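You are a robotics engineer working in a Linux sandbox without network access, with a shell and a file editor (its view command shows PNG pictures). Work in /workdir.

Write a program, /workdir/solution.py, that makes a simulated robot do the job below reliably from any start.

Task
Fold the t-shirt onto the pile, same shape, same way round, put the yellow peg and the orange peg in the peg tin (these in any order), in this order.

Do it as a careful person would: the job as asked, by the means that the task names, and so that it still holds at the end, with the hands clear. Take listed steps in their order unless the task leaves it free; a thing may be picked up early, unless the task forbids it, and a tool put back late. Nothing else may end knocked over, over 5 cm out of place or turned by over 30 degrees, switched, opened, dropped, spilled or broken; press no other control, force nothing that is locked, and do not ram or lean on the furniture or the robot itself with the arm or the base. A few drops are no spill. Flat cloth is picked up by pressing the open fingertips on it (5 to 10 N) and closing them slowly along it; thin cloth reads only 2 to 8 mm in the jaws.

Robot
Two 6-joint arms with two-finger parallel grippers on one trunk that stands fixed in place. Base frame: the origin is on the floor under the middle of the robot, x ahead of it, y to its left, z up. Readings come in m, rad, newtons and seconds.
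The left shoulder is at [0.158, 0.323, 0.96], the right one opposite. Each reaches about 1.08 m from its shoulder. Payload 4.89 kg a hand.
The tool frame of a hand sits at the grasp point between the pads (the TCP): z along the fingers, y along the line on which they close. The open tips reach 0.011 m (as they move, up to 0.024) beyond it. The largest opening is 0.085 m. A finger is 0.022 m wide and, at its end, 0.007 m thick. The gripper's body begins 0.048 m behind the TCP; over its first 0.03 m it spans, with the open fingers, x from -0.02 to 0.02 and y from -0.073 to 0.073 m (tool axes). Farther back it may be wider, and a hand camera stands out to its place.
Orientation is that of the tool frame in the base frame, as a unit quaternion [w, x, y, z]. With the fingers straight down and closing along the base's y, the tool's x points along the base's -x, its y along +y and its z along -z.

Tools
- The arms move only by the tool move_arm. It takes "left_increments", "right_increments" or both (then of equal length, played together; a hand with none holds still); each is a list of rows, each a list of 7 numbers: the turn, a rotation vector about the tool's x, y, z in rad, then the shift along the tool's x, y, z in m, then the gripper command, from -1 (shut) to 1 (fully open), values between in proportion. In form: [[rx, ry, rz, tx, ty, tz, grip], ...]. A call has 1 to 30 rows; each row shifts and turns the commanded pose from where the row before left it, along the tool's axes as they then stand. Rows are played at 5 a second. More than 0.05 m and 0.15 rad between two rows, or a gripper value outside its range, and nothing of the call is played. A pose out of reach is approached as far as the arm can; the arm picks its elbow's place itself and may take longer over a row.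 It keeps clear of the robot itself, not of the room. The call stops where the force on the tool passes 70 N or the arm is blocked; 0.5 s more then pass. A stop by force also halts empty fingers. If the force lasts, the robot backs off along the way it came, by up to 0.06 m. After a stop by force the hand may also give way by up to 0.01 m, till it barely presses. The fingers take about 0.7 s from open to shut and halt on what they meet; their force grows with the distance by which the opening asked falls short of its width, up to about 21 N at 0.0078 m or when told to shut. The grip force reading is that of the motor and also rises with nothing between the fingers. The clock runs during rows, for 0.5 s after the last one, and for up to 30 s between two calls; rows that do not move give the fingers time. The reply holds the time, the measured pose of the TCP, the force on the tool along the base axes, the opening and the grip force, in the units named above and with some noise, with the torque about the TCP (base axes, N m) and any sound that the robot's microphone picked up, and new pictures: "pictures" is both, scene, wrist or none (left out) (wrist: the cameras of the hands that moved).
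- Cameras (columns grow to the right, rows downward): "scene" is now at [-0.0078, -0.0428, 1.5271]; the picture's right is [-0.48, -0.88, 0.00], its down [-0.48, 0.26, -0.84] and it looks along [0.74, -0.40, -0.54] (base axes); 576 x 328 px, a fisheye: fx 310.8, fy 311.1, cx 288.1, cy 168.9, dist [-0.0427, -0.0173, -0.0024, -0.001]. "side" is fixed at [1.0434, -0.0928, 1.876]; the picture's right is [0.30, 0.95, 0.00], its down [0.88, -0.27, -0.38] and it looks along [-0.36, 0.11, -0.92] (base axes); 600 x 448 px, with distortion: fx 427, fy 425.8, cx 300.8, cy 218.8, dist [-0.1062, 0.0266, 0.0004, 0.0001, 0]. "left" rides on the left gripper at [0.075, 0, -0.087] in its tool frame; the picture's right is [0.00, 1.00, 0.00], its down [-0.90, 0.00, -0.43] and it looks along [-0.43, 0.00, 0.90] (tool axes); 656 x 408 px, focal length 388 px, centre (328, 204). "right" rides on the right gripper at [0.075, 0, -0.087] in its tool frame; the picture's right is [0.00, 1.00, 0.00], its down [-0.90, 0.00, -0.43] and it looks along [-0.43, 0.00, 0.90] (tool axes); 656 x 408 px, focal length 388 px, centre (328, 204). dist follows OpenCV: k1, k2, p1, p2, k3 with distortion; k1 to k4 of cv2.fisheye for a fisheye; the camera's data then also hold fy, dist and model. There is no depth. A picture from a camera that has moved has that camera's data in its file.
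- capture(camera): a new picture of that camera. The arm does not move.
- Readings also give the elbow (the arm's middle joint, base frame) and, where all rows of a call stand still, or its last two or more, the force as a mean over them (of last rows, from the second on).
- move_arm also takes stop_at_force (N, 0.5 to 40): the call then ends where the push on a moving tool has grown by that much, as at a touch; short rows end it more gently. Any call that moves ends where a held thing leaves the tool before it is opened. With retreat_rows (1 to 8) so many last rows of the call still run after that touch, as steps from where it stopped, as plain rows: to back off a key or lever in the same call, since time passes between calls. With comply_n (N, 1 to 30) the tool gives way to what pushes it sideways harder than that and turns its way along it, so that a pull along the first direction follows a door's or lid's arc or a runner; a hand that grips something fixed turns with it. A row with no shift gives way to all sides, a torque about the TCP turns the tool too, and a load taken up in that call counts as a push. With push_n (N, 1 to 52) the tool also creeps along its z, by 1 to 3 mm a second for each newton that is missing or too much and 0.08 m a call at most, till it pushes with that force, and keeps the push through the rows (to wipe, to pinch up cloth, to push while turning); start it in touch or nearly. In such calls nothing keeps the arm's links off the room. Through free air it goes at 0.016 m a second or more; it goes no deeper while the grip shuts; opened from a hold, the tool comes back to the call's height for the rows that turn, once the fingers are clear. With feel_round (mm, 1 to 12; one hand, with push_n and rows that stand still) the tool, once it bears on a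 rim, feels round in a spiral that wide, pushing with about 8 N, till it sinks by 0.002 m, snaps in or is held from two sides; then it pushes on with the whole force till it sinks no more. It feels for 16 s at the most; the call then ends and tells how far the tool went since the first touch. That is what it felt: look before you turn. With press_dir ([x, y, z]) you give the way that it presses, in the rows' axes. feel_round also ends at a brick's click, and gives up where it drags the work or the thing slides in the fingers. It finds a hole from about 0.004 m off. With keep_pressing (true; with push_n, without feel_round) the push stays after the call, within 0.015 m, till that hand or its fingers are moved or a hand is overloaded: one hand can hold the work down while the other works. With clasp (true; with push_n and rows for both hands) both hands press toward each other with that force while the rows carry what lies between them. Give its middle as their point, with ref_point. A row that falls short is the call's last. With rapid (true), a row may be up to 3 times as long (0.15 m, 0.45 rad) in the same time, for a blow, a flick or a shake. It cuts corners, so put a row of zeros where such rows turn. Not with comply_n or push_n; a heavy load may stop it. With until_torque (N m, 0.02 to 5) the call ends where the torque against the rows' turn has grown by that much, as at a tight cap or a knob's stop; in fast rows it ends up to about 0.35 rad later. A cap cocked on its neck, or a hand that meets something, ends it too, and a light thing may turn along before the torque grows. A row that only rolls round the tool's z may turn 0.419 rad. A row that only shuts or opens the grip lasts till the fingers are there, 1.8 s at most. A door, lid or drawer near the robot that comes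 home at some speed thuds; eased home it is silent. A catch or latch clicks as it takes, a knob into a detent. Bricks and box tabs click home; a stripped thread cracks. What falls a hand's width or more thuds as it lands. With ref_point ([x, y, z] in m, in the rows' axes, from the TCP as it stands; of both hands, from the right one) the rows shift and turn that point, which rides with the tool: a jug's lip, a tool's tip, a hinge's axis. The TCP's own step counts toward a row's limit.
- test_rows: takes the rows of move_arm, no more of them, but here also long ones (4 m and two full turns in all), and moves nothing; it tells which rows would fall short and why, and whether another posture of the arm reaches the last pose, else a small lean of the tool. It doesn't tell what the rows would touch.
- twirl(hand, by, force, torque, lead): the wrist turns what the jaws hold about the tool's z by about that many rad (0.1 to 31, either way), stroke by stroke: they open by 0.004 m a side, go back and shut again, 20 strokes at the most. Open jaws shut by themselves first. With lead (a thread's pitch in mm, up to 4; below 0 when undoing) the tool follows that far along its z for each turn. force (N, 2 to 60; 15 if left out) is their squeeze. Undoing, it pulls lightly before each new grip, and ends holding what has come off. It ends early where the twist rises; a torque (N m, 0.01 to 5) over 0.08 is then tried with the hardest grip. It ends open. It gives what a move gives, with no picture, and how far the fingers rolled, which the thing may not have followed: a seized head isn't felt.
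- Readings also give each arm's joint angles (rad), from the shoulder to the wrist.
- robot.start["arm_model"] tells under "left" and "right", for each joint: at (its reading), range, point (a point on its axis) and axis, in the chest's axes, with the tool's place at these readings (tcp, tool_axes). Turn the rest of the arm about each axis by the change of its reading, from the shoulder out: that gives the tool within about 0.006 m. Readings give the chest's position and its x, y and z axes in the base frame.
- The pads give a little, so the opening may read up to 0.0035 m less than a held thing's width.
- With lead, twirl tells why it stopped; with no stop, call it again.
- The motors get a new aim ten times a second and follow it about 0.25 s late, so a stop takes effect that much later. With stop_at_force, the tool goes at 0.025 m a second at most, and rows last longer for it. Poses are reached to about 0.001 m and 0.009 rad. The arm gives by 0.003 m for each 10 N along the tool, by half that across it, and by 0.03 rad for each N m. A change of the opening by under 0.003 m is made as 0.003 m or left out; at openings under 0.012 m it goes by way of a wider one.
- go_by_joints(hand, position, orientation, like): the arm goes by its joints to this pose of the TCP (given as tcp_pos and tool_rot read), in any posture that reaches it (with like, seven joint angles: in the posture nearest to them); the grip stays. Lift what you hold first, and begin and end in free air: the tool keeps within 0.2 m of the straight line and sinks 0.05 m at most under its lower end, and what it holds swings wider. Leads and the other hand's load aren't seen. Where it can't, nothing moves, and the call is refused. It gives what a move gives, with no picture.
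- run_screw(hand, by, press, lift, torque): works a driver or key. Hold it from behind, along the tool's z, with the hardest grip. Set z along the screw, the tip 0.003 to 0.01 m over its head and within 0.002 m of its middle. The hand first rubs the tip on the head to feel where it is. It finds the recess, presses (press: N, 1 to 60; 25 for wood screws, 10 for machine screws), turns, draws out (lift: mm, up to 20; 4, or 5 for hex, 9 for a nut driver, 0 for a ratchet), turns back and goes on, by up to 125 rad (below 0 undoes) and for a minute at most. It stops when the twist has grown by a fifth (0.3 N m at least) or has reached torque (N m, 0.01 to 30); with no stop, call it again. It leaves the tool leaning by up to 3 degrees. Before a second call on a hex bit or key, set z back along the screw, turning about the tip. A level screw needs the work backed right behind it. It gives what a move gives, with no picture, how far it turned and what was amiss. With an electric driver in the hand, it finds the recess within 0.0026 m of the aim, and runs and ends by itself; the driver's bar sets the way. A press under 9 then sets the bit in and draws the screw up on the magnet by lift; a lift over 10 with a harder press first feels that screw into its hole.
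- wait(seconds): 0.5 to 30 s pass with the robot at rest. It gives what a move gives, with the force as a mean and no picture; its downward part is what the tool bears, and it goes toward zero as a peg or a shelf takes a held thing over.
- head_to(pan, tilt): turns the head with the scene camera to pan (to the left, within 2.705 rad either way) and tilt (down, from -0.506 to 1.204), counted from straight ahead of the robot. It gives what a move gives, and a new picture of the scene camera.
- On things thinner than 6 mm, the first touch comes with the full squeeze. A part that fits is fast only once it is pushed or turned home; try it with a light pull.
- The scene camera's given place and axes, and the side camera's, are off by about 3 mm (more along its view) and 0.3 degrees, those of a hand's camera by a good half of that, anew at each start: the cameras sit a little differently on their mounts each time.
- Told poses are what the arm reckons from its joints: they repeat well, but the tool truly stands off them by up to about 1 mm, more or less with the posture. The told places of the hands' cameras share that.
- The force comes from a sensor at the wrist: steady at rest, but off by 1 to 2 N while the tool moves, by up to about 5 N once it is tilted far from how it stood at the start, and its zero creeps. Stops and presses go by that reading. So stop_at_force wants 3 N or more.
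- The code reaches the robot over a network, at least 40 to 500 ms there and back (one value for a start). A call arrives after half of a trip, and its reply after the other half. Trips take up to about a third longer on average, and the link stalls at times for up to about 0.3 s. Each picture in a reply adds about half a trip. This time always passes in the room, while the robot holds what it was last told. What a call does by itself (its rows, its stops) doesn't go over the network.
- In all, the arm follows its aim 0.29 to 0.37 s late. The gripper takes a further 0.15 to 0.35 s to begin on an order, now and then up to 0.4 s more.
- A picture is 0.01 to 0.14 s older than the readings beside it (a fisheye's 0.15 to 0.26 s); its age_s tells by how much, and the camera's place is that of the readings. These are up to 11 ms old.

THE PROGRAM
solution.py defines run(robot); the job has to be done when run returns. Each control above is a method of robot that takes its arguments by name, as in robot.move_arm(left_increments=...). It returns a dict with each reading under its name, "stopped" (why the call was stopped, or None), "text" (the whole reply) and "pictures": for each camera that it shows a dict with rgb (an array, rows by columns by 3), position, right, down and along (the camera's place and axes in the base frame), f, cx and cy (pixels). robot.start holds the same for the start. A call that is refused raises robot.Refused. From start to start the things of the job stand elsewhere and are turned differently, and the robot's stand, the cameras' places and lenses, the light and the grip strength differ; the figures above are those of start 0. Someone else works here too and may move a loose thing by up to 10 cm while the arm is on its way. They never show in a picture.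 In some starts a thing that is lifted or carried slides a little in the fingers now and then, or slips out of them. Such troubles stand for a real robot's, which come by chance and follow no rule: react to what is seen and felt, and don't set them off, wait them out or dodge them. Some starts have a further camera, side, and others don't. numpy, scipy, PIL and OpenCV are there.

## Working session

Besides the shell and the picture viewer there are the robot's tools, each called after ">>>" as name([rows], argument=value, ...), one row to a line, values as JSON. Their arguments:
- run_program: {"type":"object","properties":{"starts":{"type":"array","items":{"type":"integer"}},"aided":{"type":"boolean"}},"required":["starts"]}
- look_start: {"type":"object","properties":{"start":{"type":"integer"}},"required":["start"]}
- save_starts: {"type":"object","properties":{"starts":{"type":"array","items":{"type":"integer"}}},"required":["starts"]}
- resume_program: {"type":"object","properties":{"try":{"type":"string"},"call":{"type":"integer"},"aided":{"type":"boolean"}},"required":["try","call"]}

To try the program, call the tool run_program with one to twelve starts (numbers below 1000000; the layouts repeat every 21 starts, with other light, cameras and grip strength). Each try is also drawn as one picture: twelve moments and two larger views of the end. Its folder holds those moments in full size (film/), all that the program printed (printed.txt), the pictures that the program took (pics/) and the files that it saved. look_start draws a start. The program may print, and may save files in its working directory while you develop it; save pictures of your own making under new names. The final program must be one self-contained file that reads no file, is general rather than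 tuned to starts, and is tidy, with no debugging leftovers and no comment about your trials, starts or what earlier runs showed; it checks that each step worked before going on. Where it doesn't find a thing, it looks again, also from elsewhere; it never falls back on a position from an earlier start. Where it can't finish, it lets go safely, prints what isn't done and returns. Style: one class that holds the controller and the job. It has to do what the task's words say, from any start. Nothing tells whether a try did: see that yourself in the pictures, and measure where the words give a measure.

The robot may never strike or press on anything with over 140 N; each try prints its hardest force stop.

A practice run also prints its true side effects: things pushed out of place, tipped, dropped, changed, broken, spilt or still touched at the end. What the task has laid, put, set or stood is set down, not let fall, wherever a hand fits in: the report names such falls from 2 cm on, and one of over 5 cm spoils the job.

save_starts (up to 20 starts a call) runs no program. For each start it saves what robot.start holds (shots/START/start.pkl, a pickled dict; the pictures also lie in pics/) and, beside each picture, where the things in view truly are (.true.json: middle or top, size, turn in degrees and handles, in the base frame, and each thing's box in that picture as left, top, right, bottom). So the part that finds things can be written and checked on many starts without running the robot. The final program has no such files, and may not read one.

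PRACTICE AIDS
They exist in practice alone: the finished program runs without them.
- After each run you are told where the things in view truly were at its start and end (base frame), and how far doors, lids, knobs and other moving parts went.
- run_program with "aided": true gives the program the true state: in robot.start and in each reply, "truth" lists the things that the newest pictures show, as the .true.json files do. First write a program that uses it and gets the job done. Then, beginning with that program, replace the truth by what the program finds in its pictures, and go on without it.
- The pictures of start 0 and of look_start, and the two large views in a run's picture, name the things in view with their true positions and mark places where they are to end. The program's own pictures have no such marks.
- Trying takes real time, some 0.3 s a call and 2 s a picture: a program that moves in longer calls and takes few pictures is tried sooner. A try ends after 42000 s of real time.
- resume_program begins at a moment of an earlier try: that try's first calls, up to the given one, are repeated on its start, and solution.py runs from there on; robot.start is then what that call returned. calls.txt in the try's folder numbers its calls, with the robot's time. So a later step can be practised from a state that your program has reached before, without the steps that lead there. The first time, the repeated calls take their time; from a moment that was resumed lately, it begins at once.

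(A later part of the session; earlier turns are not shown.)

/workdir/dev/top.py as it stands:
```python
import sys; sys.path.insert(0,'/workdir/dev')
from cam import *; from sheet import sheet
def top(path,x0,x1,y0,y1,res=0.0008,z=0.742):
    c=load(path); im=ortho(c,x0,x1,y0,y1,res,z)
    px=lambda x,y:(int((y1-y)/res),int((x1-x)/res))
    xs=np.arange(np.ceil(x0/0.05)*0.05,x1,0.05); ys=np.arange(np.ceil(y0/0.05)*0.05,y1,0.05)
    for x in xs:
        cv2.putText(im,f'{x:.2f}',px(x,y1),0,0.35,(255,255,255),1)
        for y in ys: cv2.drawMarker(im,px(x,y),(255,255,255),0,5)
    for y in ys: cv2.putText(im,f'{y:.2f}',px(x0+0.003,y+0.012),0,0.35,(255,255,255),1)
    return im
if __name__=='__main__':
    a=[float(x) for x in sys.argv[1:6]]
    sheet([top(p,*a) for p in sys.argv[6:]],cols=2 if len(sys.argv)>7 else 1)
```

View /workdir/v/s.png

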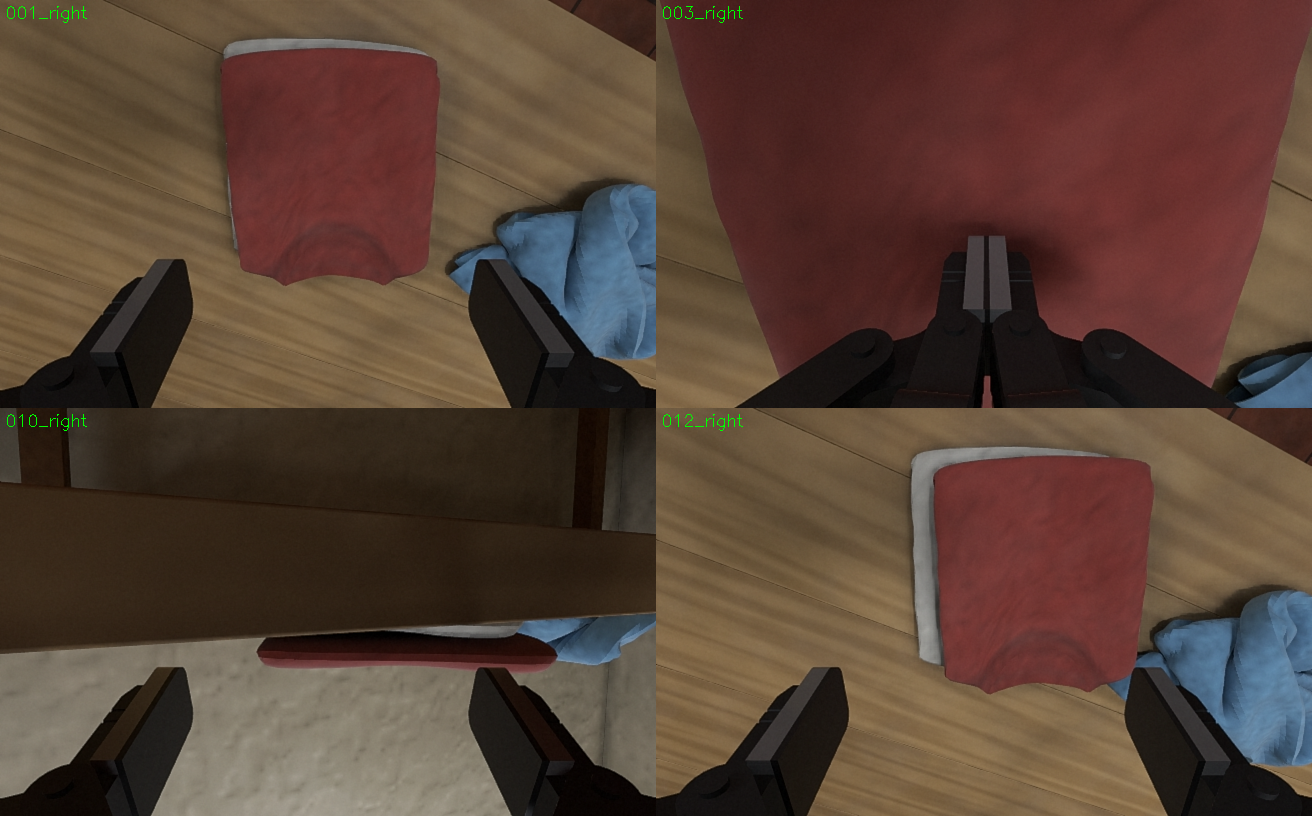

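```bash
cd /workdir; cat > dev/jit.py <<'E'
"""Tiny Python-subset -> x86-64 AVX2 compiler. Floats are 4-lane doubles (scalars broadcast)."""
import ast, inspect, ctypes, mmap, struct, textwrap, numpy as np
IR=[0,1,2,6,8,9,10,11]
class K:
    def __init__(s,fn):
        t=ast.parse(textwrap.dedent(inspect.getsource(fn))).body[0]; s.g=fn.__globals__
        s.c=bytearray(); s.var={}; s.n=0; s.const={}; s.lab=[]; s.fix=[]; s.loop=[]
        s.args=[(a.arg,a.annotation.id) for a in t.args.args]
        for n,k in s.args: s.slot(n,k)
        s.slot('_ret','int'); s.end=s.new(); s.block(t.body); s.put(s.end); s.c+=b'\xc5\xf8\x77\xc3'
        for p,l in s.fix: s.c[p:p+4]=struct.pack('<i',s.lab[l]-p-4)
        s.m=mmap.mmap(-1,len(s.c)+64,prot=7); s.m.write(bytes(s.c))
        s.f=ctypes.CFUNCTYPE(None,ctypes.c_void_p)(ctypes.addressof(ctypes.c_char.from_buffer(s.m)))
        s.d=al((s.n+1,4)); s.i=s.d.view(np.int64); s.p=s.d.ctypes.data
        for v,k in s.const.items(): s.d[k]=v
    def __call__(s,*a):
        assert len(a)==len(s.args)
        for k,((n,t),v) in enumerate(zip(s.args,a)):
            if t=='float': s.d[k]=v
            elif t=='int': s.i[k,0]=v
            else:
                assert v.flags.c_contiguous and v.dtype==(np.int32 if t=='I' else np.float64),n
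                s.i[k,0]=v.ctypes.data
        s.f(s.p); return int(s.i[len(a),0])
    def slot(s,n,k):
        if n not in s.var: s.var[n]=(s.n,k); s.n+=1
        assert s.var[n][1]==k,(n,k); return s.mem(n)
    def mem(s,n): return (7,None,0,32*s.var[n][0])
    def cst(s,v):
        if v not in s.const: s.const[v]=s.n; s.n+=1
        return (7,None,0,32*s.const[v])
    def new(s): s.lab.append(None); return len(s.lab)-1
    def put(s,l): s.lab[l]=len(s.c)
    def jmp(s,l,cc=None): s.c+=b'\xe9' if cc is None else bytes([15,0x80+cc]); s.fix.append((len(s.c),l)); s.c+=bytes(4)
    def rm(s,r,m):
        if isinstance(m,int): return r>>3,0,m>>3,bytes([0xc0|(r&7)<<3|m&7])
        b,i,sc,d=m
        return r>>3,(i or 0)>>3,b>>3,bytes([0x84|(r&7)<<3,sc<<6|(4 if i is None else i&7)<<3|b&7])+struct.pack('<i',d)
    def op(s,o,r,m,w=1,imm=b''):
        R,X,B,t=s.rm(r,m); s.c+=bytes([0x40|w<<3|R<<2|X<<1|B])+bytes(o)+t+imm
    def v(s,o,r,a,m,mp=1,pp=1,L=1,W=0,imm=None):
        R,X,B,t=s.rm(r,m); s.c+=bytes([0xc4,(1-R)<<7|(1-X)<<6|(1-B)<<5|mp,W<<7|(15-a)<<3|L<<2|pp,o])+t+(b'' if imm is None else bytes([imm]))
    def ty(s,e):
        if isinstance(e,ast.Constant): return 'int' if isinstance(e.value,int) else 'float'
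        if isinstance(e,ast.Name): return s.var[e.id][1] if e.id in s.var else ('int' if isinstance(s.g[e.id],int) else 'float')
        if isinstance(e,ast.Subscript): return 'int' if s.var[e.value.id][1]=='I' else 'float'
        if isinstance(e,ast.UnaryOp): return s.ty(e.operand)
        if isinstance(e,ast.BinOp): return 'int' if s.ty(e.left)==s.ty(e.right)=='int' else 'float'
        return 'int' if e.func.id=='int' else 'float'
    def val(s,e):
        if isinstance(e,ast.Constant): return e.value
        if isinstance(e,ast.Name) and e.id not in s.var: return s.g[e.id]
    def addr(s,e,d):
        k=s.var[e.value.id][1]; s.I(e.slice,d)
        if k=='V': s.op([0xc1],4,IR[d],imm=b'\x02')
        s.op([0x8b],IR[d+1],s.mem(e.value.id)); return (IR[d+1],IR[d],2 if k=='I' else 3,0),k
    def I(s,e,d,f=0):
        r=IR[d]; assert s.ty(e)=='int',ast.unparse(e)
        if s.val(e) is not None: s.op([0xc7],0,r,imm=struct.pack('<i',s.val(e)))
        elif isinstance(e,ast.Name): s.op([0x8b],r,s.mem(e.id))
        elif isinstance(e,ast.Subscript): s.op([0x63],r,s.addr(e,d)[0])
        elif isinstance(e,ast.UnaryOp): s.I(e.operand,d,f); s.op([0xf7],3,r)
        elif isinstance(e,ast.BinOp):
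            s.I(e.left,d,f); s.I(e.right,d+1,f)
            s.op({ast.Add:[3],ast.Sub:[0x2b],ast.Mult:[15,0xaf],ast.BitAnd:[0x23],ast.BitXor:[0x33]}[type(e.op)],r,IR[d+1])
        else: s.F(e.args[0],f,d); s.v(9,f,0,f,3,imm=9); s.v(0x2c,r,0,f,pp=3,L=0,W=1)
    def opnd(s,e,f,d):
        if s.val(e) is not None: return s.cst(float(s.val(e)))
        if isinstance(e,ast.Name) and s.ty(e)=='float': return s.mem(e.id)
        s.F(e,f,d); return f
    def F(s,e,f,d=0):
        assert f<13
        if s.val(e) is not None or isinstance(e,ast.Name) and s.ty(e)=='float': s.v(0x10,f,0,s.opnd(e,f,d))
        elif s.ty(e)=='int': s.I(e,d,f); s.v(0x57,f,f,f); s.v(0x2a,f,f,IR[d],pp=3,L=0,W=1); s.v(0x19,f,0,f,2)
        elif isinstance(e,ast.Subscript):
            m,k=s.addr(e,d); s.v(0x10,f,0,m) if k=='V' else s.v(0x19,f,0,m,2)
        elif isinstance(e,ast.UnaryOp): s.F(e.operand,f,d); s.v(0x59,f,f,s.cst(-1.))
        elif isinstance(e,ast.BinOp):
            s.F(e.left,f,d); s.v({ast.Add:0x58,ast.Sub:0x5c,ast.Mult:0x59,ast.Div:0x5e}[type(e.op)],f,f,s.opnd(e.right,f+1,d))
        else:
            n=e.func.id; a=e.args; s.F(a[0],f,d)
            if n=='sqrt': s.v(0x51,f,0,f)
            elif n=='abs': s.v(0x59,15,f,s.cst(-1.)); s.v(0x5f,f,f,15)
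            elif n in('min','max'): s.v(0x5d if n=='min' else 0x5f,f,f,s.opnd(a[1],f+1,d))
            elif n in 'XYZ': s.v(1,f,0,f,3,W=1,imm=0x55*'XYZ'.index(n))
            elif n=='dot':
                s.v(0x59,f,f,s.opnd(a[1],f+1,d)); s.v(6,15,f,f,3,imm=1); s.v(0x58,f,f,15); s.v(5,15,0,f,3,imm=5); s.v(0x58,f,f,15)
            elif n=='cross':
                s.F(a[1],f+1,d); s.v(1,14,0,f,3,W=1,imm=0xc9); s.v(1,15,0,f+1,3,W=1,imm=0xc9)
                s.v(0x59,15,15,f); s.v(0x59,14,14,f+1); s.v(0x5c,15,15,14); s.v(1,f,0,15,3,W=1,imm=0xc9)
            elif n=='vec':
                s.v(0x0d,f,f,s.opnd(a[1],f+1,d),3,imm=2); s.v(0x0d,f,f,s.opnd(a[2],f+1,d),3,imm=4); s.v(0x0d,f,f,s.cst(0.),3,imm=8)
            else: assert n=='float',n
    def cond(s,e,l,want):
        if isinstance(e,ast.BoolOp):
            if isinstance(e.op,ast.Or)==want:
                for x in e.values: s.cond(x,l,want)
            else:
                k=s.new()
                for x in e.values[:-1]: s.cond(x,k,not want)
                s.cond(e.values[-1],l,want); s.put(k)
            return
        a,b,o=e.left,e.comparators[0],type(e.ops[0]); assert len(e.ops)==1
        if s.ty(a)==s.ty(b)=='int':
            s.I(a,0); s.I(b,1); s.op([0x3b],0,1); cc={ast.Lt:12,ast.GtE:13,ast.LtE:14,ast.Gt:15,ast.Eq:4,ast.NotEq:5}[o]
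        else:
            s.F(a,0); s.v(0x2e,0,0,s.opnd(b,1,0),L=0); cc={ast.Lt:2,ast.GtE:3,ast.LtE:6,ast.Gt:7,ast.Eq:4,ast.NotEq:5}[o]
        s.jmp(l,cc if want else cc^1)
    def assign(s,t,e):
        if isinstance(t,ast.Name):
            if s.ty(e)=='int' and s.var.get(t.id,(0,'int'))[1]=='int': s.I(e,0); s.op([0x89],0,s.slot(t.id,'int'))
            else: s.F(e,0); s.v(0x11,0,0,s.slot(t.id,'float'))
        elif s.ty(t)=='int': s.I(e,0); s.op([0x89],0,s.addr(t,1)[0],w=0)
        else:
            s.F(e,0); m,k=s.addr(t,0); s.v(0x11,0,0,m) if k=='V' else s.v(0x11,0,0,m,pp=3,L=0)
    def block(s,b):
        for t in b:
            if isinstance(t,ast.Assign): s.assign(t.targets[0],t.value)
            elif isinstance(t,ast.AugAssign): s.assign(t.target,ast.BinOp(t.target,t.op,t.value))
            elif isinstance(t,ast.If):
                a,z=s.new(),s.new(); s.cond(t.test,a,False); s.block(t.body)
                if t.orelse: s.jmp(z)
                s.put(a); s.block(t.orelse); s.put(z)
            elif isinstance(t,(ast.For,ast.While)):
                a,c,z=s.new(),s.new(),s.new()
                if isinstance(t,ast.For):
                    r=t.iter.args; hi=ast.Name(f'_{a}'); s.assign(hi,r[-1]); s.assign(t.target,r[0] if len(r)>1 else ast.Constant(0)); test=ast.Compare(t.target,[ast.Lt()],[hi])
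                else: test=t.test
                s.put(a); s.cond(test,z,False); s.loop.append((c,z)); s.block(t.body); s.loop.pop(); s.put(c)
                if isinstance(t,ast.For): s.op([0xff],0,s.mem(t.target.id))
                s.jmp(a); s.put(z)
            elif isinstance(t,ast.Continue): s.jmp(s.loop[-1][0])
            elif isinstance(t,ast.Break): s.jmp(s.loop[-1][1])
            elif isinstance(t,ast.Return): s.assign(ast.Name('_ret'),t.value); s.jmp(s.end)
            else: assert isinstance(t,(ast.Expr,ast.Pass))
def al(shape,dtype=np.float64):
    n=int(np.prod(shape))*np.dtype(dtype).itemsize; b=np.zeros(n+64,np.uint8); o=-b.ctypes.data%64
    return b[o:o+n].view(dtype).reshape(shape)
V=F=I=None
if __name__=='__main__':
    @K
    def t(x:V,y:V,o:V,f:F,k:I,n:int,a:float):
        c=0
        for i in range(n):
            o[i]=cross(x[i],y[i])*a+vec(dot(x[i],y[i]),sqrt(abs(Z(x[i]))),i)
            f[i]=max(Y(x[i]),-0.5)/2
            k[i]=int(X(x[i])*10)+k[i]*3
            if X(x[i])>0 and (i<3 or Y(x[i])<0): c+=1
        return c
    x,y,o=al((9,4)),al((9,4)),al((9,4)); x[:,:3]=np.random.randn(9,3); y[:,:3]=np.random.randn(9,3); f=np.zeros(9); k=np.arange(9,dtype=np.int32)
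    c=t(x,y,o,f,k,9,2.)
    print(abs(o[:,:3]-np.cross(x[:,:3],y[:,:3])*2-np.c_[(x*y).sum(1),abs(x[:,2])**.5,np.arange(9)]).max(),abs(f-np.maximum(x[:,1],-.5)/2).max(),k-np.floor(x[:,0]*10)-np.arange(9)*3,c,((x[:,0]>0)&((np.arange(9)<3)|(x[:,1]<0))).sum())
E
python3 dev/jit.py; cat dev/cam.py dev/fake.py; python3 dev/top.py 0.65 1.15 -0.3 0.2 0.0008 runs/006_start24/pics/007_side.png runs/006_start12/pics/007_side.png
```

```text
8.881784197001252e-16 0.0 [0. 0. 0. 0. 0. 0. 0. 0. 0.] 5 5
import numpy as np, cv2, json
def load(path):
    c=json.load(open(path[:-4]+'.json')); c['rgb']=cv2.imread(path)[:,:,::-1].copy(); return c
def project(c,P):
    A=np.array([c['right'],c['down'],c['along']],float); q=(np.asarray(P,float)-np.array(c['position']))@A.T
    z=np.maximum(q[...,2],1e-6); x=q[...,0]/z; y=q[...,1]/z
    m=c.get('model')
    if m=='fisheye':
        k=c['dist']; r=np.hypot(x,y)+1e-12; t=np.minimum(np.arctan(r),1.3); s=t*(1+k[0]*t**2+k[1]*t**4+k[2]*t**6+k[3]*t**8)/r; x=x*s;y=y*s
    elif m=='radial':
        k=c['dist']; r2=x*x+y*y; s=1+k[0]*r2+k[1]*r2*r2; x,y=x*s+2*k[2]*x*y+k[3]*(r2+2*x*x),y*s+k[2]*(r2+2*y*y)+2*k[3]*x*y
    return np.stack([c['f']*x+c['cx'],c.get('fy',c['f'])*y+c['cy']],-1)
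def ray(c,uv):
    uv=np.asarray(uv,float).reshape(-1,1,2); K=np.array([[c['f'],0,c['cx']],[0,c.get('fy',c['f']),c['cy']],[0,0,1]])
    m=c.get('model')
    if m=='fisheye': n=cv2.fisheye.undistortPoints(uv,K,np.array(c['dist'],float))
    elif m=='radial': n=cv2.undistortPoints(uv,K,np.array(c['dist'],float))
    else: n=cv2.undistortPoints(uv,K,None)
    n=n.reshape(-1,2); d=np.c_[n,np.ones(len(n))]@np.array([c['right'],c['down'],c['along']],float)
    return d/np.linalg.norm(d,axis=1,keepdims=True)
def onplane(c,uv,z):
    d=ray(c,uv); p=np.array(c['position']); return p+d*((z-p[2])/d[:,2])[:,None]
def ortho(c,x0,x1,y0,y1,res,z=0.74):
    xs=np.arange(x1,x0,-res); ys=np.arange(y1,y0,-res)
    P=np.stack([*np.meshgrid(xs,ys,indexing='ij'),np.full((len(xs),len(ys)),z)],-1)
    uv=project(c,P).astype(np.float32)
    return cv2.remap(np.ascontiguousarray(c['rgb'][:,:,::-1]),uv[...,0],uv[...,1],cv2.INTER_LINEAR)
import pickle, json, numpy as np, sys
from scipy.spatial.transform import Rotation as Rot
class Fake:
    class Refused(Exception): pass
    def __init__(s,start,hook=None):
        s.start=pickle.load(open(f'/workdir/shots/{start}/start.pkl','rb')); s.start['truth']=json.load(open(f'/workdir/shots/{start}/pics/000_side.true.json'))['things']; s.st=dict(s.start); s.hook=hook; s.n=0
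    def rep(s):
        s.n+=1
        if s.hook: s.hook(s)
        return {**s.st,'text':'taken'}
    def head_to(s,**k): return s.rep()
    def wait(s,**k): return s.rep()
    def capture(s,**k): return s.rep()
    def move_arm(s,rapid=False,**k):
        for h in('left','right'):
            rows=k.get(h+'_increments')
            if not rows: continue
            assert len(rows)<=30
            q=s.st[h+'_tool_rot']; R=Rot.from_quat([*q[1:],q[0]]); p=np.array(s.st[h+'_tcp_pos'])
            for r in rows:
                m=3 if rapid else 1
                assert np.linalg.norm(r[:3])<=0.15*m and np.linalg.norm(r[3:6])<=0.05*m,r
                p=p+R.apply(r[3:6]); R=R*Rot.from_rotvec(r[:3])
            q=R.as_quat(); s.st[h+'_tool_rot']=[q[3],*q[:3]]; s.st[h+'_tcp_pos']=list(p)
        s.st['time_s']+=0.2*len(rows or k.get('left_increments'))+0.7
        return s.rep()
```

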